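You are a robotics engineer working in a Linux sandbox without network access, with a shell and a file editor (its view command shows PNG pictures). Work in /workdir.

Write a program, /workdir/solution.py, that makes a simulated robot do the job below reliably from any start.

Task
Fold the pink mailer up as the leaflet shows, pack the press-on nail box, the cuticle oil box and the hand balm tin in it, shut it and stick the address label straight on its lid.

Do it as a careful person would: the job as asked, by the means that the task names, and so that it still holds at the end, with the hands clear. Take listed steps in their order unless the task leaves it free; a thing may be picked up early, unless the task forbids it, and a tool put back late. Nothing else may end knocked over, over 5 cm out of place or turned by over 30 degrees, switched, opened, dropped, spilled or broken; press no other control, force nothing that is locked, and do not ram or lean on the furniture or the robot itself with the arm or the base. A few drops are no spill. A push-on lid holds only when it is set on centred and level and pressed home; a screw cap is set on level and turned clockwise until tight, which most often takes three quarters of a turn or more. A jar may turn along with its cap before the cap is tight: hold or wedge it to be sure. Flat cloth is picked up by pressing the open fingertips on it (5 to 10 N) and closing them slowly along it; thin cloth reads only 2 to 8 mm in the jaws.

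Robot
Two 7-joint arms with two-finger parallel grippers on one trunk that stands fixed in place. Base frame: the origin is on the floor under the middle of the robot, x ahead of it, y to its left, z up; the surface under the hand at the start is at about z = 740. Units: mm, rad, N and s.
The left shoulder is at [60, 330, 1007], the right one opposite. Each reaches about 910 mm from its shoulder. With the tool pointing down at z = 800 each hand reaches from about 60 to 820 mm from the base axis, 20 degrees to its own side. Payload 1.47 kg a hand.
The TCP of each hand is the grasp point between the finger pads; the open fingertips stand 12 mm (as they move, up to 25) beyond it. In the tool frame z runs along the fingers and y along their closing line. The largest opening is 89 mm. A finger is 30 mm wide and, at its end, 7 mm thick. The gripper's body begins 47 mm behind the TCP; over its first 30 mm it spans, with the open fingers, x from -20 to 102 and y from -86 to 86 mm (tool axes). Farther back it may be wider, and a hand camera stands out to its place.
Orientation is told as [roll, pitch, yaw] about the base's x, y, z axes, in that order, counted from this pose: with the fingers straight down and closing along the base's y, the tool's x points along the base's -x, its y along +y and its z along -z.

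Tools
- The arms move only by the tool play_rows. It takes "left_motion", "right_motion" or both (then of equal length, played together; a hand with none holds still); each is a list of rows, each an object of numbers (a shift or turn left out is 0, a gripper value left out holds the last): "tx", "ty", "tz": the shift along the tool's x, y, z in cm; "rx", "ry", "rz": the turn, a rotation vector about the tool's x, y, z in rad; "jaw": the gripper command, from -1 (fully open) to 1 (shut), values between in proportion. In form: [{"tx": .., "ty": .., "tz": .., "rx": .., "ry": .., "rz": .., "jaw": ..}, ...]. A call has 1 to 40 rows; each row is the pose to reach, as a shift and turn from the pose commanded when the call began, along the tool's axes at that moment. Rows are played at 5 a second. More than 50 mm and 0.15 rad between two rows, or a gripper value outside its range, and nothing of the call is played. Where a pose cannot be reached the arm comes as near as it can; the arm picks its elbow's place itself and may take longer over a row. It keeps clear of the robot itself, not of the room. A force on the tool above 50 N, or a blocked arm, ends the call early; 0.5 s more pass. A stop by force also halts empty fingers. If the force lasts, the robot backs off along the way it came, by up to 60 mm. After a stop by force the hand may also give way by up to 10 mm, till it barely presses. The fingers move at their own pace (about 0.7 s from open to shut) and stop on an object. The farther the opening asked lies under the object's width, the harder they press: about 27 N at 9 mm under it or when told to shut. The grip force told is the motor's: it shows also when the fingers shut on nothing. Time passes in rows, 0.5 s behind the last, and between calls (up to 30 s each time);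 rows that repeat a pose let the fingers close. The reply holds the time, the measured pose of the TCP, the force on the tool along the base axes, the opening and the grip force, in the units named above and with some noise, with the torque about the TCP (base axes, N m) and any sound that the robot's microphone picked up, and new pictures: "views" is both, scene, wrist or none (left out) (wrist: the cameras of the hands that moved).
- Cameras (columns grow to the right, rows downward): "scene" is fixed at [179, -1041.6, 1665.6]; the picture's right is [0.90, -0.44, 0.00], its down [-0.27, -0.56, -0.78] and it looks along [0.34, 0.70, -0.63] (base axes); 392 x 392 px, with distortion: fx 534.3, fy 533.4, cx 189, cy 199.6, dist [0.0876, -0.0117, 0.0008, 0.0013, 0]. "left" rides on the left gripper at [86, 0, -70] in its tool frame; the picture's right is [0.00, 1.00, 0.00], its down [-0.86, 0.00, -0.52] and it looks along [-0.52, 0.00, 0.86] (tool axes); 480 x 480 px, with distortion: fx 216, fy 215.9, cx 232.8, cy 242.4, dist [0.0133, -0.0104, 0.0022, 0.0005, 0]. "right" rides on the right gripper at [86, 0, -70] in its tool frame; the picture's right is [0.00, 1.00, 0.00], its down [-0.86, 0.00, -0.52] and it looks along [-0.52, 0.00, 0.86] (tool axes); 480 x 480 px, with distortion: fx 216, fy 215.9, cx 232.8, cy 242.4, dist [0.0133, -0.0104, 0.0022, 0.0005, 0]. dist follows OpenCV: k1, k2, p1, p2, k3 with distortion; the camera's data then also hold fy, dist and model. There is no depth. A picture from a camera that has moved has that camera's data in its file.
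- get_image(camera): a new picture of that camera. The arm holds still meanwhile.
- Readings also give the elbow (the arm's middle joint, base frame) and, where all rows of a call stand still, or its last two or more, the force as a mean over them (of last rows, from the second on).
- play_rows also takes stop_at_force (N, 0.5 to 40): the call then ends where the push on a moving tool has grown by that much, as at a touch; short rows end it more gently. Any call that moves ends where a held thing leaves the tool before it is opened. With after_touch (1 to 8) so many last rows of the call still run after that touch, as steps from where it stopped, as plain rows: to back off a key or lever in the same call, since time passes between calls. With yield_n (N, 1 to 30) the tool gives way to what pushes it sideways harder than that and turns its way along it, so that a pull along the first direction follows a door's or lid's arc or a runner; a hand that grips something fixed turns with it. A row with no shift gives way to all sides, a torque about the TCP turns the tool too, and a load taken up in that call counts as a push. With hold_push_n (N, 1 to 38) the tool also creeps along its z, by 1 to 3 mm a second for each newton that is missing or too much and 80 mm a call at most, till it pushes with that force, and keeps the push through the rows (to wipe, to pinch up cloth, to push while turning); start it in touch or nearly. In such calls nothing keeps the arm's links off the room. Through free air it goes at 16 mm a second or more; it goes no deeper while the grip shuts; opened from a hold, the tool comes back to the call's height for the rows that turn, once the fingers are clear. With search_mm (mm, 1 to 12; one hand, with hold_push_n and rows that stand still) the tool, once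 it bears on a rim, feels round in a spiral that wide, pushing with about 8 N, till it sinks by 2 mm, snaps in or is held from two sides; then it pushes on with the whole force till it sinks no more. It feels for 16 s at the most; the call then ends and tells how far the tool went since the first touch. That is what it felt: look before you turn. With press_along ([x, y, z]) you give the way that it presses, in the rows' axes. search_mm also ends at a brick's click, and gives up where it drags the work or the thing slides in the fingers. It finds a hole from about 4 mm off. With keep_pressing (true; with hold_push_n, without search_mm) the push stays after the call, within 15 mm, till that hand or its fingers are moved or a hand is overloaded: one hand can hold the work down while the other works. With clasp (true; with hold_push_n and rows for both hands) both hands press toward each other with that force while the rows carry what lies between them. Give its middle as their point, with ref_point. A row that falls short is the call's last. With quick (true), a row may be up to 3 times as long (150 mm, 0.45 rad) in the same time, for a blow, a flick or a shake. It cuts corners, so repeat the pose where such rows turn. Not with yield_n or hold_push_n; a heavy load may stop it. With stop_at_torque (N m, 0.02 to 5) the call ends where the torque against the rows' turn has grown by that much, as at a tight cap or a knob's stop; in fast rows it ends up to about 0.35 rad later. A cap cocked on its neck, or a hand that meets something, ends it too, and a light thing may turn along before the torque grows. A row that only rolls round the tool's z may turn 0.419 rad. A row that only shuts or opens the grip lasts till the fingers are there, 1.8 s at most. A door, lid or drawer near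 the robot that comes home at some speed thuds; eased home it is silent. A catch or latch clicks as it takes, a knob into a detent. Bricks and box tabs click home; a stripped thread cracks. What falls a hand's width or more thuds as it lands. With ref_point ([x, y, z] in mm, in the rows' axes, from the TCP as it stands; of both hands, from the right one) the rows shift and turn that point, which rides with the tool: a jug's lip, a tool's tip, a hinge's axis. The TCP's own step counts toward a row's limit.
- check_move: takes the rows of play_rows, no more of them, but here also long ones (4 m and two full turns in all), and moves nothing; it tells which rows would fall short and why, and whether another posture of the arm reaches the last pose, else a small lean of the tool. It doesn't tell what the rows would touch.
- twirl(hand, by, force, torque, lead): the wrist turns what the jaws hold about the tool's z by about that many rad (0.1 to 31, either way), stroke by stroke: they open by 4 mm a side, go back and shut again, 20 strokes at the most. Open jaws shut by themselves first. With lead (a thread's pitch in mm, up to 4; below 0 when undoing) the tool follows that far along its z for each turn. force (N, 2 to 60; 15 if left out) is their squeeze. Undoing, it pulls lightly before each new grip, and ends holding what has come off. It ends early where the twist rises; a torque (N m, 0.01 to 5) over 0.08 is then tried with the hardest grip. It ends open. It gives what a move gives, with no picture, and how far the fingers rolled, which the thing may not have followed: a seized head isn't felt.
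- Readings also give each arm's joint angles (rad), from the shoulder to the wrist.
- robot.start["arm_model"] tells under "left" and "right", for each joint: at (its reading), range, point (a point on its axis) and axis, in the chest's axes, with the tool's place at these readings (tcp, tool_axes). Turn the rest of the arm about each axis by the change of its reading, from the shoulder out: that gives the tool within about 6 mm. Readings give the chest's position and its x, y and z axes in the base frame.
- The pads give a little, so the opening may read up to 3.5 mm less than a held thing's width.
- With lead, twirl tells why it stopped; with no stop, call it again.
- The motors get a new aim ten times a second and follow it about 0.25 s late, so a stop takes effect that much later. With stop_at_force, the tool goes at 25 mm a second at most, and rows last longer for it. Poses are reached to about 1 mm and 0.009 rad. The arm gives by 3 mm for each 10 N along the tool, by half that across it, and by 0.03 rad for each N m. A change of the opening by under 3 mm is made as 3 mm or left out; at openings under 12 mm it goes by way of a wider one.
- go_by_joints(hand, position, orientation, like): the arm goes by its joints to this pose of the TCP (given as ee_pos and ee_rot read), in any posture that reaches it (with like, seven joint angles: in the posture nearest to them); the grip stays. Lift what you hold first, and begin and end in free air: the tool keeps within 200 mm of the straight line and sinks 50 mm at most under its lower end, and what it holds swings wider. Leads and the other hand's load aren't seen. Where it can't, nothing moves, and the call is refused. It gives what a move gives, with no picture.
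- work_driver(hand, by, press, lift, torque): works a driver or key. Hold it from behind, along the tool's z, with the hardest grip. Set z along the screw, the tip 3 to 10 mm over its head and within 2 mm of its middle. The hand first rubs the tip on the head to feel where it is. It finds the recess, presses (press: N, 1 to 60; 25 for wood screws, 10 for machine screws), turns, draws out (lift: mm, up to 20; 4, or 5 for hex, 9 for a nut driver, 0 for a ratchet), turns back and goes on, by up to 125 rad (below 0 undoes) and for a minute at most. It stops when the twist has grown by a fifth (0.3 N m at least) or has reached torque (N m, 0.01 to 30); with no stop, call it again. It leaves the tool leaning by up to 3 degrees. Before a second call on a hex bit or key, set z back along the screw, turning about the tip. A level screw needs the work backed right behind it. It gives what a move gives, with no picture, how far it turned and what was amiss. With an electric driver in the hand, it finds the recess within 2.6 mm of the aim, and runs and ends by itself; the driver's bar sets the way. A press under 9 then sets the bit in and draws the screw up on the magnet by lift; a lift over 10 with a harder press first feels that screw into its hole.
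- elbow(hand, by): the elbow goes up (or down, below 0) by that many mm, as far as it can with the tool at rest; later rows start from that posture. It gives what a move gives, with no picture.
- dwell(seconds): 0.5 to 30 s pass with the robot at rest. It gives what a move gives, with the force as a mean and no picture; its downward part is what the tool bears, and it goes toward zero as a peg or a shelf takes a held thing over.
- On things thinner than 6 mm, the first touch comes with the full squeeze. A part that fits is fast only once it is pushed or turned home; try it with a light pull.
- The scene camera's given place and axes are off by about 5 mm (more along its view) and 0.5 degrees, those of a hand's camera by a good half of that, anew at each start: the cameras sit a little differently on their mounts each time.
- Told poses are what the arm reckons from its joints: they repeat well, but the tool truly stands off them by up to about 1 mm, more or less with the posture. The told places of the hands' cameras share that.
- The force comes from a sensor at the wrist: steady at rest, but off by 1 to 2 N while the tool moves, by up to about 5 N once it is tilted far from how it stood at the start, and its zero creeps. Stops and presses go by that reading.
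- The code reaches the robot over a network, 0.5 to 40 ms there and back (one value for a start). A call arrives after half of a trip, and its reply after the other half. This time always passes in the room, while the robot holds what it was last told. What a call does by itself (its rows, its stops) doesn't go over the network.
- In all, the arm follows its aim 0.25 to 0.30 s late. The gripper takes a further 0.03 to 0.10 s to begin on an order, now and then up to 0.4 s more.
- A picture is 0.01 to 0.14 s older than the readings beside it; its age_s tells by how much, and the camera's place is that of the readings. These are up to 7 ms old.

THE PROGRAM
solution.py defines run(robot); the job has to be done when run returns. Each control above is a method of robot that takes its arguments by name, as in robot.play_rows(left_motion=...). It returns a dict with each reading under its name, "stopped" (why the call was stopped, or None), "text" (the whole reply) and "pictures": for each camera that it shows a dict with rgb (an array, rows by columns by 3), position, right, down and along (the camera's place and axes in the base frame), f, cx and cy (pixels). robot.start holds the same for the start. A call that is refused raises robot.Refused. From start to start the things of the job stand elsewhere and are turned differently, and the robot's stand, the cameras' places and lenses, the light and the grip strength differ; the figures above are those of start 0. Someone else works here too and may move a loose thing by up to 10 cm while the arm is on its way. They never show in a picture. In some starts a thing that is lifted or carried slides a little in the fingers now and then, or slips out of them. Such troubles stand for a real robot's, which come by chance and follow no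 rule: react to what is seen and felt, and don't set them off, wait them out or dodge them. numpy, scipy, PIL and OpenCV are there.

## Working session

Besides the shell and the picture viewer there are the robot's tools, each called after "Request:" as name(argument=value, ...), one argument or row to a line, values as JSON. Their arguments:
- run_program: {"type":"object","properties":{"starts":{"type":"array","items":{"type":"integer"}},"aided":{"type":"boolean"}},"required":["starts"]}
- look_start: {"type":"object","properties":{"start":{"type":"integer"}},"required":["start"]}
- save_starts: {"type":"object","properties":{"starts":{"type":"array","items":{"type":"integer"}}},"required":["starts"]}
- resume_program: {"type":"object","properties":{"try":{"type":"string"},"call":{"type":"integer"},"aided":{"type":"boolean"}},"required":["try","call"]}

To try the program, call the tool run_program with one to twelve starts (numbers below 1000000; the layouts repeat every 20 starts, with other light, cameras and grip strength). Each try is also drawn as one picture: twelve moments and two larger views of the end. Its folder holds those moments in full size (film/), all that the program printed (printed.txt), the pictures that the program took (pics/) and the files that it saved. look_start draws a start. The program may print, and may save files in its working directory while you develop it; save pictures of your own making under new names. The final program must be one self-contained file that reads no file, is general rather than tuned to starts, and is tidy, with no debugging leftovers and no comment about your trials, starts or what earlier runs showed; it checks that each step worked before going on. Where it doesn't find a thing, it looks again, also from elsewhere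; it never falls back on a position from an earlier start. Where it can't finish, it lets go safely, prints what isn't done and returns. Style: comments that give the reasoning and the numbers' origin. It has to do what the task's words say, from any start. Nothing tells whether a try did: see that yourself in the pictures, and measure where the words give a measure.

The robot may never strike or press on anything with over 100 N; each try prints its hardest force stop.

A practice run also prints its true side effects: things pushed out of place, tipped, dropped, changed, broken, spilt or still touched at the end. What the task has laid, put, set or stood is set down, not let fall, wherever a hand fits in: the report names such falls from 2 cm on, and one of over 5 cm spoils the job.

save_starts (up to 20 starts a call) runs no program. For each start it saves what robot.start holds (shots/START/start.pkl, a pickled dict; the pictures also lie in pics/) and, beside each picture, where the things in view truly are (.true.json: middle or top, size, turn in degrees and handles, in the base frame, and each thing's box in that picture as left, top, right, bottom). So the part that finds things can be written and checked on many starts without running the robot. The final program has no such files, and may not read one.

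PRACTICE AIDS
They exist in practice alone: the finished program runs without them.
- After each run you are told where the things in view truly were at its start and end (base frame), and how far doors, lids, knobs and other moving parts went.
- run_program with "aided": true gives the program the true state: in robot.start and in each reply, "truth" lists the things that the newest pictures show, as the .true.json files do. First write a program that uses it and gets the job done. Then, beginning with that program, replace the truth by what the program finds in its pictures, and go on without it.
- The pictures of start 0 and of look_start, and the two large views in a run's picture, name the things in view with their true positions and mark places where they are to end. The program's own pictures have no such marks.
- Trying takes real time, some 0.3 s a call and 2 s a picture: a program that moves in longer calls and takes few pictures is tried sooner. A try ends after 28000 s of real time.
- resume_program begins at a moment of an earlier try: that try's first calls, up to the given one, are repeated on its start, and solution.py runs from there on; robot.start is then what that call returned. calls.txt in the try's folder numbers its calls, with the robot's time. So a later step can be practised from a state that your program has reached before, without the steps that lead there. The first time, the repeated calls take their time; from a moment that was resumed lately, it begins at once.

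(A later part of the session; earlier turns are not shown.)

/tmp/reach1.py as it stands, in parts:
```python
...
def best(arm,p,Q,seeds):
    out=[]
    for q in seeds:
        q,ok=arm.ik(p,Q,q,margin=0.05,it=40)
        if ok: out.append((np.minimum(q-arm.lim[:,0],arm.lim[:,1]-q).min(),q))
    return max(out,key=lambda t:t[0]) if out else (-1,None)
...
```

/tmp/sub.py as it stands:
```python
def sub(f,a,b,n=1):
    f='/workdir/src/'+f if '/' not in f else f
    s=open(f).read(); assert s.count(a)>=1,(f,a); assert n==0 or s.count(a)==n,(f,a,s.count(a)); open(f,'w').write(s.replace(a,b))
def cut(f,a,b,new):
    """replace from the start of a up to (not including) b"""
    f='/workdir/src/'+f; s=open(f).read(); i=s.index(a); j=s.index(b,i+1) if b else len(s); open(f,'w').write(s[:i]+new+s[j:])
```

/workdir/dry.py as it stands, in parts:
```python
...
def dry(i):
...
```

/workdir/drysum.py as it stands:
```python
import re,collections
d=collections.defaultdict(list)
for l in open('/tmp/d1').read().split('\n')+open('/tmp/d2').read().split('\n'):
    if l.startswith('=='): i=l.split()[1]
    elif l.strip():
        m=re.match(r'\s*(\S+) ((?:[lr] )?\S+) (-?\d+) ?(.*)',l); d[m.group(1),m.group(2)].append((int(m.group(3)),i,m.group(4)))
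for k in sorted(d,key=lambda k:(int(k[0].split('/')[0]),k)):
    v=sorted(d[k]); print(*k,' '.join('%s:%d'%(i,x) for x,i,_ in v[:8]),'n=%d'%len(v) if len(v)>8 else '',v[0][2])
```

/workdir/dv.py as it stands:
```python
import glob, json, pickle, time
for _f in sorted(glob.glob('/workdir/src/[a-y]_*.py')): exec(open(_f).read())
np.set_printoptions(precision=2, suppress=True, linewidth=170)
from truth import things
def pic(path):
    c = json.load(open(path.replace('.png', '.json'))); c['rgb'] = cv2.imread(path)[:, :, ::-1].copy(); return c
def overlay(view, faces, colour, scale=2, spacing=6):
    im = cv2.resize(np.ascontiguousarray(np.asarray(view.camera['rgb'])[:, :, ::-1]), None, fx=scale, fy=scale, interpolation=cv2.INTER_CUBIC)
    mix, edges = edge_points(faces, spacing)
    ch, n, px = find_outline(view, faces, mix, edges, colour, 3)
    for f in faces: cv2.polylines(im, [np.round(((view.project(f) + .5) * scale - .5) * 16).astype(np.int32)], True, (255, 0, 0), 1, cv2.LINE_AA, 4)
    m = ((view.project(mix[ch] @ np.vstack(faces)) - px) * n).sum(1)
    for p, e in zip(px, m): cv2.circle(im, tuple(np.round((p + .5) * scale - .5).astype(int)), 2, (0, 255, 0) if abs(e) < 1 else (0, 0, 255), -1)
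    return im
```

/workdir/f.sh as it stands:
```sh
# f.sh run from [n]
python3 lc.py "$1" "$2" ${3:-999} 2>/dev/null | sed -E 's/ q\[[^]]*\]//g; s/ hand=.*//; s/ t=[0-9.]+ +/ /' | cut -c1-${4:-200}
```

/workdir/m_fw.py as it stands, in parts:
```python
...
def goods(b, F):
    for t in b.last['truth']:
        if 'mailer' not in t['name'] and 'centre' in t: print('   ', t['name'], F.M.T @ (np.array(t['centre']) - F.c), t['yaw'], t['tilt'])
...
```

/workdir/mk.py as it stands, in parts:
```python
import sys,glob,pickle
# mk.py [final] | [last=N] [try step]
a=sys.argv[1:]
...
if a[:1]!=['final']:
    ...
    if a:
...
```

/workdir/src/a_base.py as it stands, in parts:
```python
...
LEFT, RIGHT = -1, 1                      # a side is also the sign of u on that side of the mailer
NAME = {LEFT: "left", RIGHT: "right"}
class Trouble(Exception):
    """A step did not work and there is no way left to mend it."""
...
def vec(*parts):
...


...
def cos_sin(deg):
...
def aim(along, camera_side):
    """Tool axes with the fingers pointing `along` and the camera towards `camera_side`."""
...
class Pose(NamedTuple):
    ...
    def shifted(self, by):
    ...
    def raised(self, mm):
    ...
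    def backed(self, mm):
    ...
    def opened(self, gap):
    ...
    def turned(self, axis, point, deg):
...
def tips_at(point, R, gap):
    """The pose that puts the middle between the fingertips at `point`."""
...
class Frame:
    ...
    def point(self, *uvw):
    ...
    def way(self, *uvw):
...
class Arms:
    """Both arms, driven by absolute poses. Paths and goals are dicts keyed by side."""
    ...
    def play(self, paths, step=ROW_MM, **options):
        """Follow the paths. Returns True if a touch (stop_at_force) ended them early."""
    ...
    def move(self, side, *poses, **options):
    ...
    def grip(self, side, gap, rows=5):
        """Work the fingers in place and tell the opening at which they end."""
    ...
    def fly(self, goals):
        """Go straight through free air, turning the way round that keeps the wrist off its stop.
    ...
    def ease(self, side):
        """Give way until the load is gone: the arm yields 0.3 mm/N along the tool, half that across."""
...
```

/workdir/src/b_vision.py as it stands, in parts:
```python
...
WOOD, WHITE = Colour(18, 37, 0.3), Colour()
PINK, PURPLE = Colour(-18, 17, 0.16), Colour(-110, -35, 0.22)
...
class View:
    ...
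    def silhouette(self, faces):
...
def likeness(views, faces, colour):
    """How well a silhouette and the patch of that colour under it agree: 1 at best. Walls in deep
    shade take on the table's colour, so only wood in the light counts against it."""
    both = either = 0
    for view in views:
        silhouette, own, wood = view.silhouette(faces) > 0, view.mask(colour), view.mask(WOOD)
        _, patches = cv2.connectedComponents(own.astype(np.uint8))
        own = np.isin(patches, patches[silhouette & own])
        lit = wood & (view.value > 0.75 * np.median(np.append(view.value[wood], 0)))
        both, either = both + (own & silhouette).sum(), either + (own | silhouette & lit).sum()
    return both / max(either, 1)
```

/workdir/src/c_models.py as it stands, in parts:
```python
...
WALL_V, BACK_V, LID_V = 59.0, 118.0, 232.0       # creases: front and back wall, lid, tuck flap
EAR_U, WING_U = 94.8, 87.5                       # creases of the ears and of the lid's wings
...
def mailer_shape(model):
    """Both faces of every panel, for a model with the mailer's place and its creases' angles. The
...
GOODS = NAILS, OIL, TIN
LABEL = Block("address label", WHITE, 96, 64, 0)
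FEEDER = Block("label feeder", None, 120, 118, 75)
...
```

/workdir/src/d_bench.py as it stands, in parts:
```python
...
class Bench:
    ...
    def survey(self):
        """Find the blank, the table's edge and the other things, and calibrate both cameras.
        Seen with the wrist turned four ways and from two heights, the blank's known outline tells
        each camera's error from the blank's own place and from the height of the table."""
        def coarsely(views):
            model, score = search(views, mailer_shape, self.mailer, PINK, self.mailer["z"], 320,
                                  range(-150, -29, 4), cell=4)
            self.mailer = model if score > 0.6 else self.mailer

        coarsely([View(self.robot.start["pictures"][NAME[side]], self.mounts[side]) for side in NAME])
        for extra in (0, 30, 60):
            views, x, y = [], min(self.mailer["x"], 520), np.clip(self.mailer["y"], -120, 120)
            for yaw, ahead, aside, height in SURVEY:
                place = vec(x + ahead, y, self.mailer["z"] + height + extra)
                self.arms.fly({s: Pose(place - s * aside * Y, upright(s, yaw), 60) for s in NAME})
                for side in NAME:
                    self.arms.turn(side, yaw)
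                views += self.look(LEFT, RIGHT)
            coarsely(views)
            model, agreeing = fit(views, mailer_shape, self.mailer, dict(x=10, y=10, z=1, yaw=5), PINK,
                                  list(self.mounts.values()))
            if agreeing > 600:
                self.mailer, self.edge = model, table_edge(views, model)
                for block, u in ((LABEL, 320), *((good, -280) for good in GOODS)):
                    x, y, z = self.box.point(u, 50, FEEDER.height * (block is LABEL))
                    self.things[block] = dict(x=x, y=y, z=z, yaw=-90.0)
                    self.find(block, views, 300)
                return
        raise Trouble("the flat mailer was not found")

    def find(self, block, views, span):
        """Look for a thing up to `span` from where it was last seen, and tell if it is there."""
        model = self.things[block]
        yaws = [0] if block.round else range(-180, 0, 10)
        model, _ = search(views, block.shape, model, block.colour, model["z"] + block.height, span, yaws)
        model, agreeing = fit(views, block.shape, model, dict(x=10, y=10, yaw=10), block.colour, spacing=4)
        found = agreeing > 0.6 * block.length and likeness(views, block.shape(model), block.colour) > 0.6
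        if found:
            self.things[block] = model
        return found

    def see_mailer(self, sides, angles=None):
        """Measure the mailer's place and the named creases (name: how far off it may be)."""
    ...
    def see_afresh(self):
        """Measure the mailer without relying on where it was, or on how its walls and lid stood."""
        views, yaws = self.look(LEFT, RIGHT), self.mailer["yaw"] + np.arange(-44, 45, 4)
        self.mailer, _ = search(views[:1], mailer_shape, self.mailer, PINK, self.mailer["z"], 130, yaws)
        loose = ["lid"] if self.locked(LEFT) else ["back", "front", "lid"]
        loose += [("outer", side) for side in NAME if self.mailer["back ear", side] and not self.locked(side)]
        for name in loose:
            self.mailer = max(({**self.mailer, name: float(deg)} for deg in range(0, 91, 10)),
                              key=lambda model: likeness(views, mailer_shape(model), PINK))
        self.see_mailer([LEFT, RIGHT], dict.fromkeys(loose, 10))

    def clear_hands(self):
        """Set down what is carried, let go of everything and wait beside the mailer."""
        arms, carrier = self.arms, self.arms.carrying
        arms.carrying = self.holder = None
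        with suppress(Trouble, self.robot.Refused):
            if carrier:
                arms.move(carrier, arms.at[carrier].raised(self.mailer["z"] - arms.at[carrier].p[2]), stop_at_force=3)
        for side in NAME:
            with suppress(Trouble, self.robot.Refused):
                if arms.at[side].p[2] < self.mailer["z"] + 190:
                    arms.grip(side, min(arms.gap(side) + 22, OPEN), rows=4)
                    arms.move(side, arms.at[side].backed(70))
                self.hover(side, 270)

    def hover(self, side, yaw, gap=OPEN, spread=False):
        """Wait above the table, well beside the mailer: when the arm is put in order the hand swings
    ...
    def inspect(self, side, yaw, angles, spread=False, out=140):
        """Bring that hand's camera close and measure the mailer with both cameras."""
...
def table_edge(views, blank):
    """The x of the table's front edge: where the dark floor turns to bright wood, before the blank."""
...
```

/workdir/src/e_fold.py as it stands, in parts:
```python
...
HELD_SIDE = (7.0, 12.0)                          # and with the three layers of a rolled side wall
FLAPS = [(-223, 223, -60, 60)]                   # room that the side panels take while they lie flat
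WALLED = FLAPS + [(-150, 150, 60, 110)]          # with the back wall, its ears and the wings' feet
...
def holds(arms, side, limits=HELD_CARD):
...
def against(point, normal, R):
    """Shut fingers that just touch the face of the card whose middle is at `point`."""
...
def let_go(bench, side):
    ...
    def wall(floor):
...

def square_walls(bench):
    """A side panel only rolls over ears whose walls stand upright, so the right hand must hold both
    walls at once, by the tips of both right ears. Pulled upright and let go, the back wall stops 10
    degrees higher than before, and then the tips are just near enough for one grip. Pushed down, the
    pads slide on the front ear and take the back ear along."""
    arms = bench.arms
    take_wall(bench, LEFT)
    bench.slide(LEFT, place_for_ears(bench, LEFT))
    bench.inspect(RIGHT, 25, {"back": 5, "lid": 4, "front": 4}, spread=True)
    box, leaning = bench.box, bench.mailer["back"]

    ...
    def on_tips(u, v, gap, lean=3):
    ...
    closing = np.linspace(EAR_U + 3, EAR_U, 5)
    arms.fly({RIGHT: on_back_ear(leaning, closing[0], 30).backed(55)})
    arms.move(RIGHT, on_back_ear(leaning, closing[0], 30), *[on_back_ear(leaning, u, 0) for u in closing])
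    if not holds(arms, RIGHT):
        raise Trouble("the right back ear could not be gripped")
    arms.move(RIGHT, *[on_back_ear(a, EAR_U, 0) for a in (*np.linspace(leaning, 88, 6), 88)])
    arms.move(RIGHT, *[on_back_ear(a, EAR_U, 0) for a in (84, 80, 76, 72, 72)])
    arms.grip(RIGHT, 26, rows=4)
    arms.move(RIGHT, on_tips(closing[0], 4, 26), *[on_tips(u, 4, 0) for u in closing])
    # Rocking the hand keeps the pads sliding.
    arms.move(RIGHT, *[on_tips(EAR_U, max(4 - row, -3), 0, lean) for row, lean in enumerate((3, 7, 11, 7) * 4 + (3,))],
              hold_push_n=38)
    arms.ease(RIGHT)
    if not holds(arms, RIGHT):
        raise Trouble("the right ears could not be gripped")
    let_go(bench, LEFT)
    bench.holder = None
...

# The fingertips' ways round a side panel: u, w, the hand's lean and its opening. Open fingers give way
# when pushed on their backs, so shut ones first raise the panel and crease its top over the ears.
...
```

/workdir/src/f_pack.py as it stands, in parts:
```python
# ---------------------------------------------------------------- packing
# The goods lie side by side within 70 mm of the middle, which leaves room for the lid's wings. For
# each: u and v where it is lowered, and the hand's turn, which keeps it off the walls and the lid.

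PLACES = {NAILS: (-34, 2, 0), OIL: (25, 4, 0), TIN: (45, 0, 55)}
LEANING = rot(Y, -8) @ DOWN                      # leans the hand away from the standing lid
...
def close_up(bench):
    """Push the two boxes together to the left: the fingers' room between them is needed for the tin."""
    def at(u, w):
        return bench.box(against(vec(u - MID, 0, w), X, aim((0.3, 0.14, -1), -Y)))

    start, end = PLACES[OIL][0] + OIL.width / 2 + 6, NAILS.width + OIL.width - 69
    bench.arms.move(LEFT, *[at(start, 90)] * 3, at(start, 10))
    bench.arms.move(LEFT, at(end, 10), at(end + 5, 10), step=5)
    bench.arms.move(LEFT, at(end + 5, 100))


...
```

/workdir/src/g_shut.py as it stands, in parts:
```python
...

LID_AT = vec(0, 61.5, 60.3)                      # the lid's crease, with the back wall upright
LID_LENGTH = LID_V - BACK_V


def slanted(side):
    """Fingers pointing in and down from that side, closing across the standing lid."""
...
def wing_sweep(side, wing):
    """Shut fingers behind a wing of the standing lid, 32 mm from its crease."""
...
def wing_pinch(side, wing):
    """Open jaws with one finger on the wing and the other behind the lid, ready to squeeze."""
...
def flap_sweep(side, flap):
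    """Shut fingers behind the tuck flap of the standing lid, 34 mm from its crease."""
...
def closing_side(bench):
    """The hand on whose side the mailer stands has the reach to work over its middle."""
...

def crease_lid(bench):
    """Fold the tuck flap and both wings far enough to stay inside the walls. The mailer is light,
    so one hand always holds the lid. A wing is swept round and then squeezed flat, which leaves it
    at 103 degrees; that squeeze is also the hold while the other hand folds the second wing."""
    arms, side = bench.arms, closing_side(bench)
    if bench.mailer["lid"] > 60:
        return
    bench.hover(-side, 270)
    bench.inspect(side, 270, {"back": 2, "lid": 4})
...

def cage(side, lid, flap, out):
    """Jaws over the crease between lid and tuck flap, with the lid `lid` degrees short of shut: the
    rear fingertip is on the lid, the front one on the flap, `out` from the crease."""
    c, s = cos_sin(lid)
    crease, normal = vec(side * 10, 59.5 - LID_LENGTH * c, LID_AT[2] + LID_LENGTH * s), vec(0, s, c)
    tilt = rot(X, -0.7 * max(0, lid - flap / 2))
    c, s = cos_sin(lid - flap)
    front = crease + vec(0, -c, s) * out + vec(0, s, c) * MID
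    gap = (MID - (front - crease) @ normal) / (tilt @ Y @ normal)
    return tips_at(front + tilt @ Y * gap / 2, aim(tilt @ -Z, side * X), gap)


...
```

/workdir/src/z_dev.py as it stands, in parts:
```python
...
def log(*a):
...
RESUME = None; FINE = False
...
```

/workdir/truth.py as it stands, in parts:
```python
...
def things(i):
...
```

```bash
cd /workdir && cp sub_helpers.py /tmp/sub.py && cat sub_helpers.py && python3 - <<'EOF'
import glob,re
bad=0;n=0
for f in sorted(glob.glob('/workdir/runs/06[5-9]*/log.txt')+glob.glob('/workdir/runs/07*/log.txt')):
    t=open(f).read()
    if '==== STEP 0' not in t: continue
    t=t[:t.find('==== STEP 1')]
    print(f[14:26],[(m[0][:5],int(m[1]),float(m[2])) for m in re.findall(r'FIT (\S+).*? agree (\d+) like ([\d.]+)',t)])
EOF
```

```text
def sub(f,a,b,n=1):
    f='/workdir/src/'+f if '/' not in f else f
    s=open(f).read(); assert s.count(a)>=1,(f,a); assert n==0 or s.count(a)==n,(f,a,s.count(a)); open(f,'w').write(s.replace(a,b))
def cut(f,a,b,new):
    """replace from the start of a up to (not including) b"""
    f='/workdir/src/'+f; s=open(f).read(); i=s.index(a); j=s.index(b,i+1) if b else len(s); open(f,'w').write(s[:i]+new+s[j:])
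065_start1/l [('pink', 1015, 0.99), ('addre', 115, 0.99), ('press', 193, 1.0), ('cutic', 108, 0.96), ('hand', 40, 0.96)]
065_start16/ [('pink', 1123, 0.99), ('addre', 133, 0.99), ('press', 143, 1.0), ('cutic', 78, 0.91), ('hand', 109, 0.97)]
065_start19/ [('pink', 1109, 0.99), ('addre', 120, 0.6), ('press', 162, 1.0), ('cutic', 104, 0.95), ('hand', 134, 0.97)]
065_start3/l [('pink', 1092, 0.98), ('addre', 118, 0.98), ('press', 111, 1.0), ('cutic', 76, 0.95), ('hand', 74, 0.97)]
066_start21/ [('pink', 1013, 0.99), ('addre', 117, 0.98), ('press', 186, 1.0), ('cutic', 94, 0.88), ('hand', 56, 0.92)]
066_start23/ [('pink', 1078, 0.99), ('addre', 114, 0.98), ('press', 117, 1.0), ('cutic', 77, 0.93), ('hand', 73, 0.95)]
066_start24/ [('pink', 1079, 0.98), ('addre', 133, 0.99), ('press', 190, 1.0), ('cutic', 79, 0.91), ('hand', 88, 0.95)]
066_start27/ [('pink', 1135, 0.99), ('addre', 127, 0.98), ('press', 109, 1.0), ('cutic', 82, 0.87), ('hand', 84, 0.96)]
066_start30/ [('pink', 1049, 0.99), ('addre', 91, 0.98), ('press', 174, 1.0), ('cutic', 88, 0.94), ('hand', 66, 0.92)]
066_start33/ [('pink', 1058, 0.99), ('addre', 113, 0.97), ('press', 136, 1.0), ('cutic', 97, 0.91), ('hand', 70, 0.95)]
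066_start36/ [('pink', 1143, 0.99), ('addre', 141, 0.99), ('press', 130, 1.0), ('cutic', 67, 0.89), ('hand', 112, 0.98)]
066_start39/ [('pink', 1145, 0.99), ('addre', 119, 0.75), ('press', 168, 1.0), ('cutic', 100, 0.9), ('hand', 117, 0.96)]
067_start21/ [('pink', 1010, 0.99), ('addre', 117, 0.98), ('press', 191, 1.0), ('cutic', 97, 0.88), ('hand', 53, 0.93)]
067_start23/ [('pink', 1072, 0.99), ('addre', 115, 0.99), ('press', 119, 1.0), ('cutic', 80, 0.93), ('hand', 73, 0.95)]
067_start30/ [('pink', 1013, 0.99), ('addre', 73, 0.96), ('press', 172, 0.99), ('cutic', 91, 0.95), ('hand', 54, 0.91)]
067_start33/ [('pink', 1080, 0.99), ('addre', 117, 0.97), ('press', 138, 1.0), ('cutic', 100, 0.92), ('hand', 81, 0.95)]
067_start36/ [('pink', 1136, 0.99), ('addre', 136, 0.99), ('press', 118, 1.0), ('cutic', 66, 0.89), ('hand', 106, 0.98)]
067_start39/ [('pink', 1142, 0.99), ('addre', 118, 0.75), ('press', 167, 1.0), ('cutic', 97, 0.9), ('hand', 126, 0.97)]
068_start21/ [('pink', 1016, 0.99), ('addre', 116, 0.99), ('press', 190, 1.0), ('cutic', 100, 0.88), ('hand', 35, 0.92)]
068_start22/ [('pink', 1119, 0.99), ('addre', 114, 0.98), ('press', 155, 1.0), ('cutic', 150, 0.95), ('hand', 100, 0.95)]
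068_start23/ [('pink', 1074, 0.99), ('addre', 115, 0.98), ('press', 118, 1.0), ('cutic', 78, 0.93), ('hand', 74, 0.95)]
068_start25/ [('pink', 1090, 0.99), ('addre', 97, 0.99), ('press', 128, 1.0), ('cutic', 83, 0.92), ('hand', 80, 0.96)]
068_start28/ [('pink', 1132, 0.99), ('addre', 111, 0.98), ('press', 164, 1.0), ('cutic', 97, 0.89), ('hand', 128, 0.94)]
068_start30/ [('pink', 1039, 0.99), ('addre', 96, 0.98), ('press', 169, 1.0), ('cutic', 94, 0.96), ('hand', 68, 0.9)]
068_start33/ [('pink', 1041, 0.99), ('addre', 91, 0.94), ('press', 135, 1.0), ('cutic', 99, 0.92), ('hand', 76, 0.94)]
068_start36/ [('pink', 1123, 0.99), ('addre', 141, 0.99), ('press', 124, 1.0), ('cutic', 66, 0.89), ('hand', 110, 0.98)]
071_start40/ [('pink', 1127, 0.99), ('addre', 115, 0.98), ('press', 144, 1.0), ('cutic', 125, 0.9), ('hand', 90, 0.93)]
071_start41/ [('pink', 1045, 0.99), ('addre', 123, 0.99), ('press', 200, 0.99), ('cutic', 114, 0.94), ('hand', 56, 0.9)]
071_start44/ [('pink', 1029, 0.98), ('addre', 126, 0.97), ('press', 192, 1.0), ('cutic', 83, 0.93), ('hand', 88, 0.95)]
071_start45/ [('pink', 1126, 0.99), ('addre', 102, 0.99), ('press', 124, 1.0), ('cutic', 100, 0.94), ('hand', 86, 0.95)]
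071_start46/ [('pink', 1093, 0.99), ('addre', 131, 0.99), ('press', 168, 1.0), ('cutic', 98, 0.92), ('hand', 99, 0.94)]
071_start47/ [('pink', 1142, 0.99), ('addre', 121, 0.98), ('press', 115, 1.0), ('cutic', 99, 0.93), ('hand', 104, 0.98)]
071_start49/ [('pink', 981, 0.99), ('addre', 120, 0.18), ('press', 179, 1.0), ('cutic', 134, 0.95), ('hand', 91, 0.98)]
071_start56/ [('pink', 1104, 0.99), ('addre', 133, 0.91), ('press', 142, 1.0), ('cutic', 76, 0.89), ('hand', 100, 0.98)]
```

```bash
cd /workdir && cp -r src src_071 && python3 - <<'EOF'
exec(open('/tmp/sub.py').read())
sub('b_vision.py','''    """How well a silhouette and the patch of that colour under it agree: 1 at best. Walls in deep
    shade take on the table's colour, so only wood in the light counts against it."""''',
'''    """How well a silhouette and the patch of that colour under it agree: 1 at best. Walls in deep
    shade take on the table's colour, so only wood in the light counts against it. White may run on
    into glare or the robot's own arm, so it counts only near by."""''')
sub('b_vision.py','''        own = np.isin(patches, patches[silhouette & own])
''','''        own = np.isin(patches, patches[silhouette & own])
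        if colour is WHITE:
            own &= cv2.dilate(silhouette.astype(np.uint8), np.ones((11, 11), np.uint8)) > 0
''')
cut('d_bench.py','''            if agreeing > 600:
''','''    def find(''','''            if agreeing > 600:
                self.mailer, self.edge = model, table_edge(views, model)
                # The search covers all that the right hand reaches for the label, the left for the goods.
                for block, u in ((LABEL, 320), *((good, -280) for good in GOODS)):
                    x, y, z = self.box.point(u, 50, FEEDER.height * (block is LABEL))
                    self.things[block] = dict(x=x, y=y, z=z, yaw=-90.0)
                missing = [block.name for block in self.things if not self.find(block, views, 300)]
                if not missing:
                    return
        raise Trouble(f"not found: {', '.join(missing)}")

''')
sub('d_bench.py','''        for extra in (0, 30, 60):
''','''        missing = ["flat mailer"]
        for extra in (0, 30, 60):
''')
sub('d_bench.py','agreeing > 0.6 * block.length and','agreeing > 0.3 * block.length and')
cut('d_bench.py','''        for name in loose:
''','''    def clear_hands''','''        self.try_angles(views, loose)
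        self.see_mailer([LEFT, RIGHT], dict.fromkeys(loose, 10))

    def try_angles(self, views, names):
        """Find these creases' angles to 10 degrees, one after the other, wherever they stand."""
        for name in names:
            self.mailer = max(({**self.mailer, name: float(deg)} for deg in range(90, -11, -10)),
                              key=lambda model: likeness(views, mailer_shape(model), PINK))

''')
# squaring
cut('e_fold.py','''    arms.move(RIGHT, on_tips(closing[0], 4, 26)''','''# The fingertips' ways round''','''    arms.move(RIGHT, on_tips(closing[0], 6, 26), *[on_tips(u, 6, 0) for u in closing])
    # Rocking the hand keeps the pads sliding. It follows the ear forward only once that is well down.
    arms.move(RIGHT, *[on_tips(EAR_U, np.interp(row, (6, 14), (6, -1)), 0, lean)
                       for row, lean in enumerate((3, 7, 11, 7) * 4 + (3,))], hold_push_n=38)
    arms.ease(RIGHT)
    if not holds(arms, RIGHT):
        raise Trouble("the right ears could not be gripped")
    let_go(bench, LEFT)
    bench.holder = None
    bench.mailer.update({"back": 89.0, "front": 88.0, ("front ear", RIGHT): 90.0, ("back ear", RIGHT): 90.0})
    bench.try_angles(bench.inspect(LEFT, 25, {"back": 5, "lid": 4}, spread=True), ["front"])
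    if bench.mailer["back"] < 84 or bench.mailer["front"] < 60:
        raise Trouble("the walls do not stand upright")
    bench.mailer["front"] = 88.0


def lean_lid_back(bench):
    """A side panel rises only 4 mm in front of the lid's wing, so the lid must not lean forward.
    Pushed back by 20 degrees, it stays at about 5."""
    def at(lid):
        pose = against(LID_AT + vec(-40, 0, 90), -Y, aim((0, 0.25, -1), -Y))
        return bench.box(pose.turned(X, LID_AT, lid))

    bench.arms.fly({LEFT: at(20).raised(30)})
    bench.arms.move(LEFT, *map(at, (20, 12, *range(8, -21, -4), -20, -14, -8, -2, 8, 20)), at(20).raised(30))
    bench.mailer["lid"] = -5.0


''')
sub('e_fold.py','''        square_walls(bench)
''','''        square_walls(bench)
        lean_lid_back(bench)
''')
sub('g_shut.py','''LID_AT = vec(0, 61.5, 60.3)                      # the lid's crease, with the back wall upright
LID_LENGTH = LID_V - BACK_V
''','''LID_LENGTH = LID_V - BACK_V
''')
sub('e_fold.py','''FLAPS = [(-223''','''LID_AT = vec(0, 61.0, 60.3)                      # the lid's foot, with the back wall upright
FLAPS = [(-223''')
cut('g_shut.py','''def crease_lid(bench):''','''def cage(''','''def hold_lid(bench, side, u, w):
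    arms, hold = bench.arms, bench.box(tips_at((side * u, LID_AT[1], w), slanted(side), 0))
    arms.fly({side: hold.backed(90).opened(40)})
    arms.move(side, hold.opened(40))
    arms.grip(side, 0)
    if not holds(arms, side):
        raise Trouble("the lid could not be gripped")


def release_lid(bench, side):
    bench.arms.grip(side, 30, rows=4)
    bench.arms.move(side, bench.arms.at[side].backed(90))


def fold_flap(bench):
    """Sweep the tuck flap round to 160 degrees, which leaves it at 78: still springy enough to hold
    the lid shut against the front wall. The other hand holds the lid under the flap's way."""
    arms, box, side = bench.arms, bench.box, closing_side(bench)
    hold_lid(bench, -side, 74, 112)
    path = [box(flap_sweep(side, a)) for a in (-20, *range(-10, 161, 10), 160, *range(140, 39, -20))]
    arms.move(side, arms.at[side].raised(90))
    arms.fly({side: path[0].raised(50)})
    arms.move(side, *path, path[-1].raised(30), path[-1].shifted(box.way(side * 150, 30, 60)))
    bench.mailer["flap"] = 78.0
    release_lid(bench, -side)


def fold_wing(bench, side):
    """Sweep a wing round, and then squeeze it flat on the lid and keep it so."""
    arms, box = bench.arms, bench.box
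    sweep = [box(wing_sweep(side, a)) for a in (-25, *range(-10, 150, 12), 150, 150, *range(130, 59, -20))]
    for attempt in range(3):
        if not bench.mailer["wing", side]:
            arms.fly({side: sweep[0].shifted(box.way(side * 60, 0, 60))})
            arms.move(side, *sweep, sweep[-1].shifted(box.way(side * 50, 0, 50)))
        arms.fly({side: box(wing_pinch(side, 65)).backed(70)})
        arms.move(side, *[box(wing_pinch(side, a)) for a in (65, *range(72, 161, 8))],
                  *[box(tips_at((side * (WING_U - 24), LID_AT[1] - 2, 122), slanted(side), 0))] * 5)
        bench.mailer["wing", side] = 100.0 * holds(arms, side, (5, 12))
        if bench.mailer["wing", side]:
            return
        release_lid(bench, side)
    raise Trouble("the lid's wing could not be squeezed flat")


def crease_lid(bench):
    """Fold the tuck flap and both wings far enough to stay inside the walls. The mailer is light, so
    one hand always holds the lid; for a wing as far in as the fingers go, or the twist would pry them
    open. The right wing, squeezed for longer because it is the second hold, stays at 103 degrees and
    the left one at 92."""
    arms, side = bench.arms, closing_side(bench)
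    if bench.mailer["lid"] > 60:
        return
    bench.hover(-side, 270)
    bench.inspect(side, 270, {"back": 2, "lid": 4})
    if not bench.mailer["flap"]:
        fold_flap(bench)
    hold_lid(bench, LEFT, 62, 126)
    fold_wing(bench, RIGHT)
    release_lid(bench, LEFT)
    fold_wing(bench, LEFT)
    release = {s: [bench.box(wing_pinch(s, a)) for a in range(160, 79, -20)] for s in NAME}
    arms.play({s: path + [path[-1].backed(70)] for s, path in release.items()})


''')
EOF
grep -n "wing\", LEFT\|cage(side, 86" src/g_shut.py
```

```text
153:    bench.inspect(side, 270, {"back": 2, "lid": 6, "flap": 8, ("wing", LEFT): 8, ("wing", RIGHT): 8})
156:        over = box(cage(side, 86, 66, 30))
168:        bench.mailer.update({"lid": 90.0, "flap": 90.0, ("wing", LEFT): 90.0, ("wing", RIGHT): 90.0})
```

```bash
cd /workdir && python3 - <<'EOF'
exec(open('/tmp/sub.py').read())
cut('e_fold.py','''    def at(lid):
        pose = against(LID_AT''','''    bench.mailer["lid"] = -5.0''','''    def at(lid):
        c, s = cos_sin(lid)
        return bench.box(against(LID_AT + vec(-50, -100 * s, 100 * c), -Y, aim((0, 0.25, -1), -Y)))

    bench.arms.fly({LEFT: at(18).raised(30)})
    bench.arms.move(LEFT, *map(at, (18, *range(12, -21, -4), *range(-20, 19, 6))))
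''')
sub('g_shut.py','''    hold_lid(bench, LEFT, 62, 126)
    fold_wing(bench, RIGHT)
    release_lid(bench, LEFT)
    fold_wing(bench, LEFT)
''','''    if not bench.mailer["wing", RIGHT]:
        hold_lid(bench, LEFT, 62, 126)
    fold_wing(bench, RIGHT)
    release_lid(bench, LEFT)
    fold_wing(bench, LEFT)
''')
sub('g_shut.py','over = box(cage(side, 86, 66, 30))','over = box(cage(side, max(180 - bench.mailer["back"] - bench.mailer["lid"], 86), 66, 30))')
sub('f_pack.py','TIN: (45, 0, 55)','TIN: (41, 0, 55)')
sub('f_pack.py','OIL.width - 69','OIL.width - 73')
sub('f_pack.py','''# The goods lie side by side within 70 mm of the middle, which leaves room for the lid's wings. For
# each: u and v where it is lowered, and the hand's turn, which keeps it off the walls and the lid.''',
'''# The goods end side by side from u = -73 to 66, 10 mm clear of where the lid's wings come down. For
# each: u and v where it is lowered, and the hand's turn, which keeps it off the walls and the lid.''')
EOF
cat > exp.py <<'EOF'
_move = Arms.move
def _split(self, side, *poses, **o):
    if len(poses) > 20 and not o and traceback.extract_stack()[-2].name == 'fold_wing':
        _move(self, side, *poses[:5]); return _move(self, side, *poses[5:])
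    return _move(self, side, *poses, **o)
Arms.move = _split
EOF
cat dry.sh; sed -n 1,200p dry.py | head -70
```

```text
export OMP_NUM_THREADS=1; python3 dry.py 0 1 2 3 4 5 6 7 8 9 > /tmp/d1 & python3 dry.py 10 11 12 13 14 15 16 17 18 19 > /tmp/d2; wait; python3 drysum.py
# kinematic dry run of the whole program on the 20 layouts: joint margins, shortfalls, collisions
import sys
exec(open('/workdir/dv.py').read())
Rot=Rotation; tipz=tip_length
exec(open('/workdir/kin.py').read()); exec(open('/workdir/geo.py').read())
import traceback
EJ=json.load(open('/workdir/edges.json'))
def seg(a,b,c,d):
    t=np.linspace(0,1,9)[:,None]; P=a+(b-a)*t; Q=c+(d-c)*t
    return np.linalg.norm(P[:,None]-Q,axis=2).min()
class Fake:
    class Refused(Exception): pass
    def __init__(s,i):
        s.start=pickle.load(open(f'/workdir/shots/{i}/start.pkl','rb')); s.arm={h:Arm(s.start,h) for h in NAME.values()}
        s.q={h:np.array(s.start[h+'_joint angles']) for h in s.arm}; s.gap={h:89. for h in s.arm}; s.t=0; s.notes={}; s.T=things(i); s.P={}
        s.cmd={h:Pose(np.array(s.start[h+'_ee_pos']),Rot.from_euler('xyz',s.start[h+'_ee_rot']).as_matrix()@DOWN) for h in s.arm}
        for h in s.arm: s.P[h]=s.arm[h].fk(s.q[h])[2]
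    def where(s):
        st=[f for f in traceback.extract_stack() if f.filename=='<string>' and f.name not in('play','move','fly','grip','press','<module>','<listcomp>','<dictcomp>')]
        return s.step+'/'+('%s:%d'%(st[-1].name,st[-1].lineno) if st else '')
    def note(s,kind,val,txt=''):
        k=(s.w,kind)
        if k not in s.notes or val<s.notes[k][0]: s.notes[k]=(val,txt)
    def reply(s,stopped=None):
        r=dict(stopped=stopped,text='heard: click')
        for h in s.arm:
            r.update({h+'_ee_pos':s.cmd[h].p,h+'_ee_rot':Rot.from_matrix(s.cmd[h].R@DOWN.T).as_euler('xyz'),h+'_force':np.zeros(3),h+'_grip_width':s.gap[h]+(4 if 'pick' in s.w else 0),h+'_finger_force':12,h+'_joint angles':s.q[h]})
        return r
    def check(s,h):
        q=np.degrees(s.q[h]); lim=np.degrees(s.arm[h].lim); m=np.minimum(q-lim[:,0],lim[:,1]-q); qs=str(q.round().astype(int))
        s.P[h]=s.arm[h].fk(s.q[h])[2]
        if s.step=='0': return
        if m.min()<8: s.note(h[0]+' J%d'%(m.argmin()+1),round(m.min()),qs)
        if abs(q[5])<6: s.note(h[0]+' J6~0',round(abs(q[5])),qs)
        if q[3]<30: s.note(h[0]+' stretched',round(q[3]),qs)
        if q[3]>166: s.note(h[0]+' folded',-round(q[3]),qs)
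        p,R,_=s.cmd[h]; P,ns=hand_pts(s.gap[h]); P=P[::3]@R.T+p; ns=ns[::3]
        for n,t in s.T.items():
            if n in('label feeder','mailer leaflet') or (n in [g.name for g in GOODS] and (h=='right' or s.step!='8') and int(s.step)<=8):
                if np.linalg.norm(p[:2]-t['centre'][:2])>350: continue
                d=sd_box(P,np.array(t['centre']),np.array(t['size'])/2,rot(Z,t['yaw']))
                if d.min()<(3 if s.step=='11' else 8): s.note(h[0]+' '+n.split()[-2 if n.endswith('box') else -1],round(d.min()),ns[d.argmin()])
        o='left' if h=='right' else 'right'; p2,R2,_=s.cmd[o]
        if np.linalg.norm(p-p2)<330:
            d=np.min([sd_box(P,R2@c+p2,hh,R2@Rb) for n,c,hh,Rb in hand_boxes(s.gap[o]) if n in('body','wrist','cam','xbox','palm')],0)
            if d.min()<15: s.note('hands',round(d.min()),h[0]+ns[d.argmin()])
        A,B=s.P[h],s.P[o]; d=min(seg(A[i],A[j],B[k],B[l]) for i,j in((3,5),(5,6)) for k,l in((3,5),(5,6)))
        if d<125: s.note('arms',round(d))
    def play_rows(s,**k):
        s.w=s.where(); c0=dict(s.cmd); hs=[h for h in s.arm if h+'_motion' in k]
        for i in range(len(k[hs[0]+'_motion'])):
            for h in hs:
                r=k[h+'_motion'][i]; g=lambda *n:np.array([r.get(x,0.) for x in n]); c=c0[h]
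                s.cmd[h]=Pose(c.p+c.R@g('tx','ty','tz')*10,c.R@Rot.from_rotvec(g('rx','ry','rz')).as_matrix())
                if 'jaw' in r: s.gap[h]=(1-r['jaw'])/2*89
                s.q[h],ok=s.arm[h].ik(s.cmd[h].p,s.cmd[h].R,s.q[h],margin=0.0,it=25)
                if not ok: s.note(h[0]+' SHORT',-round(np.linalg.norm(s.arm[h].fk(s.q[h])[0]-s.cmd[h].p)),str(np.degrees(s.q[h]).round().astype(int)))
            for h in hs: s.check(h)
            s.t+=.2
        s.t+=.7
        return s.reply()
    def go_by_joints(s,hand,position,orientation,like):
        s.cmd[hand]=Pose(np.array(position),Rot.from_euler('xyz',orientation).as_matrix()@DOWN); s.q[hand],ok=s.arm[hand].ik(s.cmd[hand].p,s.cmd[hand].R,like,margin=0.0); s.t+=2; s.n=getattr(s,'n',0)+1; assert ok; s.check(hand)
        return s.reply()
holds=lambda *a,**k:True
packed=lambda *a,**k:True
_m=Arms.measured
fit=lambda views,shape,model,*a,**k:(model,999)
search=lambda views,shape,model,*a,**k:(model,1.0)
Bench.look=lambda *a:[None]; Bench.see_mailer=lambda *a,**k:[None]; Bench.find=lambda *a,**k:True
```

```bash
cd /workdir && sed -i 's/^Bench.look=lambda \*a:\[None\];/Bench.try_angles=lambda *a:None; Bench.look=lambda *a:[None];/' dry.py && time sh dry.sh 2>&1 | cut -c1-220 | head -50
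```

```text
Traceback (most recent call last):
  File "/workdir/dry.py", line 89, in <module>
    for i in (map(int,sys.argv[1:]) if sys.argv[1:] else range(20)): dry(i)
                                                                     ~~~^^^
  File "/workdir/dry.py", line 83, in dry
    try: step(b)
         ~~~~^^^
  File "<string>", line 78, in lay_label
  File "<string>", line 123, in hover
  File "<string>", line 261, in turn
  File "/workdir/dry.py", line 63, in go_by_joints
    s.cmd[hand]=Pose(np.array(position),Rot.from_euler('xyz',orientation).as_matrix()@DOWN); s.q[hand],ok=s.arm[hand].ik(s.cmd[hand].p,s.cmd[hand].R,like,margin=0.0); s.t+=2; s.n=getattr(s,'n',0)+1; assert ok; s.check(ha
                                                                                                                                                                                                              ^^
AssertionError
Traceback (most recent call last):
  File "/workdir/dry.py", line 89, in <module>
    for i in (map(int,sys.argv[1:]) if sys.argv[1:] else range(20)): dry(i)
                                                                     ~~~^^^
  File "/workdir/dry.py", line 83, in dry
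    try: step(b)
         ~~~~^^^
  File "<string>", line 78, in lay_label
  File "<string>", line 123, in hover
  File "<string>", line 261, in turn
  File "/workdir/dry.py", line 63, in go_by_joints
    s.cmd[hand]=Pose(np.array(position),Rot.from_euler('xyz',orientation).as_matrix()@DOWN); s.q[hand],ok=s.arm[hand].ik(s.cmd[hand].p,s.cmd[hand].R,like,margin=0.0); s.t+=2; s.n=getattr(s,'n',0)+1; assert ok; s.check(ha
                                                                                                                                                                                                              ^^
AssertionError
4/fold_ears:239 r J7 0:0  [ -83 52 77 137 -17 38 -175]
4/fold_ears:240 r J7 0:2  [ -64 59 64 124 -21 33 -173]
5/roll_side:321 r J7 0:1  [-130 -8 151 144 18 26 -174]
5/square_walls:263 r J7 0:0  [-102 -22 113 118 24 65 -175]
5/square_walls:264 r J7 0:0  [-133 -22 147 114 18 61 -175]
5/square_walls:267 r J7 0:0  [-136 -24 152 117 18 57 -175]
5/square_walls:268 r J7 0:5  [-130 -15 150 131 13 37 -170]
5/square_walls:269 r J7 0:5  [-130 -15 150 131 13 37 -170]
real	0m6.249s
user	0m9.149s
sys	0m0.377s
```

```bash
cd /workdir
python3 mk.py exp
```

```text
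(no output)
```

Request:
run_program(
  starts=[40,47,49,50,51,52,54,55,57,58,59],
  aided=true,
)

```text
start 40: the program ran to its end; ended at 533 s after 291 calls; force stops 0; side effects: none; picture: runs/073_start40/film.png
truly, at the start (base frame, mm): pink mailer middle [543.0, -113.0, 741.0], turned -74.0 degrees; press-on nail box middle [511.0, 213.0, 748.0], turned -100.0 degrees; pink mailer inside top [546.0, -112.0, 743.0], turned -74.0 degrees; cuticle oil box middle [623.0, 210.0, 750.0], turned 48.0 degrees; hand balm tin middle [696.0, 126.0, 749.0], turned -86.0 degrees; address label middle [532.0, -436.0, 815.0], turned -99.0 degrees; pink mailer right wall top middle [588.0, -267.0, 741.0], turned to 0.0 degrees (shut 90.0, open 0.0); pink mailer right inner wall middle [597.0, -298.0, 741.0], turned to 0.0 degrees (shut 90.0, open 0.0); pink mailer right outer wall middle [579.0, -236.0, 741.0], turned to -0.0 degrees (shut 90.0, open 0.0); pink mailer right front ear middle [493.0, -254.0, 741.0], turned to -0.0 degrees (shut 90.0, open 0.0); pink mailer right back ear middle [660.0, -205.0, 741.0], turned to 0.0 degrees (shut 90.0, open 0.0); pink mailer left inner wall middle [488.0, 72.0, 741.0], turned to 0.0 degrees (shut 90.0, open 0.0); label feeder middle [583.0, -443.0, 777.0], turned -99.0 degrees; pink mailer left wall top middle [497.0, 41.0, 741.0], turned to 0.0 degrees (shut 90.0, open 0.0); pink mailer front wall middle [458.0, -138.0, 741.0], turned to 0.0 degrees (shut 90.0, open 0.0); pink mailer left outer wall middle [507.0, 10.0, 741.0], turned to -0.0 degrees (shut 90.0, open 0.0)
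truly, at the end (base frame, mm): pink mailer middle [460.0, -116.0, 741.0], turned -89.0 degrees; address label middle [462.0, -137.0, 800.0], turned -91.0 degrees; label feeder middle [583.0, -443.0, 777.0], turned -99.0 degrees; pink mailer right wall top middle [461.0, -211.0, 801.0], turned to 88.0 degrees (shut 90.0, open 0.0); pink mailer left wall top middle [459.0, -21.0, 801.0], turned to 81.5 degrees (shut 90.0, open 0.0); pink mailer right outer wall middle [461.0, -214.0, 771.0], turned to 89.5 degrees (shut 90.0, open 0.0); pink mailer left outer wall middle [459.0, -17.0, 771.0], turned to 89.6 degrees (shut 90.0, open 0.0); pink mailer right inner wall middle [461.0, -207.0, 772.0], turned to 91.3 degrees (shut 90.0, open 0.0); pink mailer left inner wall middle [459.0, -24.0, 772.0], turned to 97.7 degrees (shut 90.0, open 0.0); pink mailer left lid wing middle [460.0, -29.0, 776.0], turned to 90.9 degrees (shut 90.0, open 0.0); pink mailer right lid wing middle [462.0, -198.0, 777.0], turned to 103.2 degrees (shut 90.0, open 0.0); pink mailer lid middle [461.0, -116.0, 798.0], turned to 91.4 degrees (shut 90.0, open 0.0); pink mailer front wall middle [401.0, -117.0, 771.0], turned to 89.4 degrees (shut 90.0, open 0.0); pink mailer tuck flap middle [404.0, -116.0, 770.0], turned to 88.1 degrees (shut 90.0, open 0.0); pink mailer back wall middle [519.0, -115.0, 771.0], turned to 90.9 degrees (shut 90.0, open 0.0)
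truly, parts that move: pink mailer right wall top turns from 90 (shut) to 0 (open) degrees: 0 at the start, 0 to 99.3 on the way, 88 at the end; pink mailer right inner wall turns from 90 (shut) to 0 (open) degrees: 0 at the start, 0 to 99.6 on the way, 91.3 at the end; pink mailer right outer wall turns from 90 (shut) to 0 (open) degrees: -0 at the start, -0 to 90.4 on the way, 89.5 at the end; pink mailer right front ear turns from 90 (shut) to 0 (open) degrees: -0 at the start, -0 to 90.9 on the way, 89.5 at the end; pink mailer right back ear turns from 90 (shut) to 0 (open) degrees: 0 at the start, 0 to 90.7 on the way, 89.5 at the end; pink mailer left inner wall turns from 90 (shut) to 0 (open) degrees: 0 at the start, 0 to 105.2 on the way, 97.7 at the end; pink mailer left wall top turns from 90 (shut) to 0 (open) degrees: 0 at the start, 0 to 89.7 on the way, 81.5 at the end; pink mailer front wall turns from 90 (shut) to 0 (open) degrees: 0 at the start, -20.3 to 91.5 on the way, 89.4 at the end
END

start 47: the program ran to its end; ended at 555 s after 292 calls; force stops 0; side effects: none; picture: runs/073_start47/film.png
truly, at the start (base frame, mm): pink mailer middle [506.0, 24.0, 741.0], turned -70.0 degrees; press-on nail box middle [443.0, 340.0, 748.0], turned -18.0 degrees; pink mailer inside top [510.0, 26.0, 743.0], turned -70.0 degrees; cuticle oil box middle [549.0, 312.0, 750.0], turned 112.0 degrees; hand balm tin middle [639.0, 301.0, 749.0], turned -82.0 degrees; address label middle [531.0, -294.0, 815.0], turned -85.0 degrees; pink mailer right front ear middle [466.0, -120.0, 741.0], turned to -0.0 degrees (shut 90.0, open 0.0); pink mailer front wall middle [423.0, -6.0, 741.0], turned to 0.0 degrees (shut 90.0, open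 0.0); pink mailer right outer wall middle [551.0, -96.0, 741.0], turned to -0.0 degrees (shut 90.0, open 0.0); pink mailer right wall top middle [562.0, -127.0, 741.0], turned to 0.0 degrees (shut 90.0, open 0.0); pink mailer right inner wall middle [573.0, -157.0, 741.0], turned to 0.0 degrees (shut 90.0, open 0.0); label feeder middle [582.0, -290.0, 777.0], turned -85.0 degrees; pink mailer right back ear middle [630.0, -59.0, 741.0], turned to 0.0 degrees (shut 90.0, open 0.0); pink mailer back wall middle [589.0, 55.0, 741.0], turned to -0.0 degrees (shut 90.0, open 0.0); pink mailer left front ear middle [382.0, 107.0, 741.0], turned to -0.0 degrees (shut 90.0, open 0.0); pink mailer left outer wall middle [461.0, 144.0, 741.0], turned to -0.0 degrees (shut 90.0, open 0.0)
truly, at the end (base frame, mm): pink mailer middle [455.0, -26.0, 741.0], turned -91.0 degrees; address label middle [455.0, -48.0, 800.0], turned -92.0 degrees; pink mailer right wall top middle [454.0, -121.0, 801.0], turned to 87.3 degrees (shut 90.0, open 0.0); label feeder middle [582.0, -290.0, 777.0], turned -85.0 degrees; pink mailer left wall top middle [457.0, 69.0, 801.0], turned to 86.0 degrees (shut 90.0, open 0.0); pink mailer right outer wall middle [454.0, -125.0, 771.0], turned to 89.5 degrees (shut 90.0, open 0.0); pink mailer left outer wall middle [457.0, 72.0, 771.0], turned to 89.5 degrees (shut 90.0, open 0.0); pink mailer right inner wall middle [454.0, -117.0, 772.0], turned to 92.0 degrees (shut 90.0, open 0.0); pink mailer right lid wing middle [454.0, -108.0, 777.0], turned to 103.2 degrees (shut 90.0, open 0.0); pink mailer left inner wall middle [457.0, 65.0, 772.0], turned to 93.2 degrees (shut 90.0, open 0.0); pink mailer left lid wing middle [457.0, 60.0, 776.0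], turned to 91.8 degrees (shut 90.0, open 0.0); pink mailer lid middle [456.0, -26.0, 798.0], turned to 91.4 degrees (shut 90.0, open 0.0); pink mailer front wall middle [396.0, -25.0, 771.0], turned to 89.4 degrees (shut 90.0, open 0.0); pink mailer tuck flap middle [399.0, -25.0, 770.0], turned to 88.1 degrees (shut 90.0, open 0.0); pink mailer back wall middle [514.0, -27.0, 771.0], turned to 90.9 degrees (shut 90.0, open 0.0)
truly, parts that move: pink mailer right front ear turns from 90 (shut) to 0 (open) degrees: -0 at the start, -0 to 91.1 on the way, 89.5 at the end; pink mailer front wall turns from 90 (shut) to 0 (open) degrees: 0 at the start, -23.4 to 91 on the way, 89.4 at the end; pink mailer right outer wall turns from 90 (shut) to 0 (open) degrees: -0 at the start, -0 to 90.5 on the way, 89.5 at the end; pink mailer right wall top turns from 90 (shut) to 0 (open) degrees: 0 at the start, 0 to 99.2 on the way, 87.3 at the end; pink mailer right inner wall turns from 90 (shut) to 0 (open) degrees: 0 at the start, 0 to 100.6 on the way, 92 at the end; pink mailer right back ear turns from 90 (shut) to 0 (open) degrees: 0 at the start, 0 to 90.9 on the way, 89.5 at the end; pink mailer back wall turns from 90 (shut) to 0 (open) degrees: -0 at the start, -0 to 138.1 on the way, 90.9 at the end; pink mailer left front ear turns from 90 (shut) to 0 (open) degrees: -0 at the start, -0 to 90.1 on the way, 89.5 at the end
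END

start 49: the program ran to its end; ended at 541 s after 291 calls; force stops 0; side effects: none; picture: runs/073_start49/film.png
truly, at the start (base frame, mm): pink mailer middle [556.0, -98.0, 741.0], turned -97.0 degrees; press-on nail box middle [508.0, 201.0, 748.0], turned 47.0 degrees; pink mailer inside top [560.0, -98.0, 743.0], turned -97.0 degrees; cuticle oil box middle [608.0, 197.0, 750.0], turned -104.0 degrees; hand balm tin middle [686.0, 189.0, 749.0], turned -95.0 degrees; address label middle [527.0, -396.0, 815.0], turned -91.0 degrees; pink mailer left inner wall middle [581.0, 94.0, 741.0], turned to 0.0 degrees (shut 90.0, open 0.0); pink mailer left wall top middle [577.0, 62.0, 741.0], turned to 0.0 degrees (shut 90.0, open 0.0); pink mailer left outer wall middle [573.0, 29.0, 741.0], turned to -0.0 degrees (shut 90.0, open 0.0); pink mailer left back ear middle [659.0, 11.0, 741.0], turned to 0.0 degrees (shut 90.0, open 0.0); pink mailer right front ear middle [454.0, -206.0, 741.0], turned to -0.0 degrees (shut 90.0, open 0.0); pink mailer left front ear middle [486.0, 34.0, 741.0], turned to -0.0 degrees (shut 90.0, open 0.0); pink mailer front wall middle [469.0, -86.0, 741.0], turned to 0.0 degrees (shut 90.0, open 0.0); pink mailer right outer wall middle [540.0, -224.0, 741.0], turned to -0.0 degrees (shut 90.0, open 0.0); pink mailer right wall top middle [536.0, -257.0, 741.0], turned to 0.0 degrees (shut 90.0, open 0.0); pink mailer right inner wall middle [531.0, -289.0, 741.0], turned to 0.0 degrees (shut 90.0, open 0.0)
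truly, at the end (base frame, mm): pink mailer middle [453.0, -129.0, 741.0], turned -90.0 degrees; address label middle [452.0, -150.0, 800.0], turned -92.0 degrees; label feeder middle [578.0, -397.0, 777.0], turned -91.0 degrees; pink mailer right wall top middle [453.0, -224.0, 801.0], turned to 88.2 degrees (shut 90.0, open 0.0); pink mailer left wall top middle [452.0, -34.0, 801.0], turned to 86.9 degrees (shut 90.0, open 0.0); pink mailer right outer wall middle [453.0, -227.0, 771.0], turned to 89.5 degrees (shut 90.0, open 0.0); pink mailer right inner wall middle [453.0, -220.0, 772.0], turned to 91.1 degrees (shut 90.0, open 0.0); pink mailer left outer wall middle [452.0, -30.0, 771.0], turned to 89.5 degrees (shut 90.0, open 0.0); pink mailer right lid wing middle [453.0, -211.0, 777.0], turned to 103.2 degrees (shut 90.0, open 0.0); pink mailer left inner wall middle [452.0, -37.0, 772.0], turned to 92.4 degrees (shut 90.0, open 0.0); pink mailer left lid wing middle [453.0, -42.0, 776.0], turned to 91.3 degrees (shut 90.0, open 0.0); pink mailer lid middle [453.0, -129.0, 798.0], turned to 91.5 degrees (shut 90.0, open 0.0); pink mailer front wall middle [393.0, -129.0, 771.0], turned to 89.4 degrees (shut 90.0, open 0.0); pink mailer tuck flap middle [397.0, -129.0, 770.0], turned to 88.1 degrees (shut 90.0, open 0.0); pink mailer back wall middle [511.0, -129.0, 771.0], turned to 90.8 degrees (shut 90.0, open 0.0)
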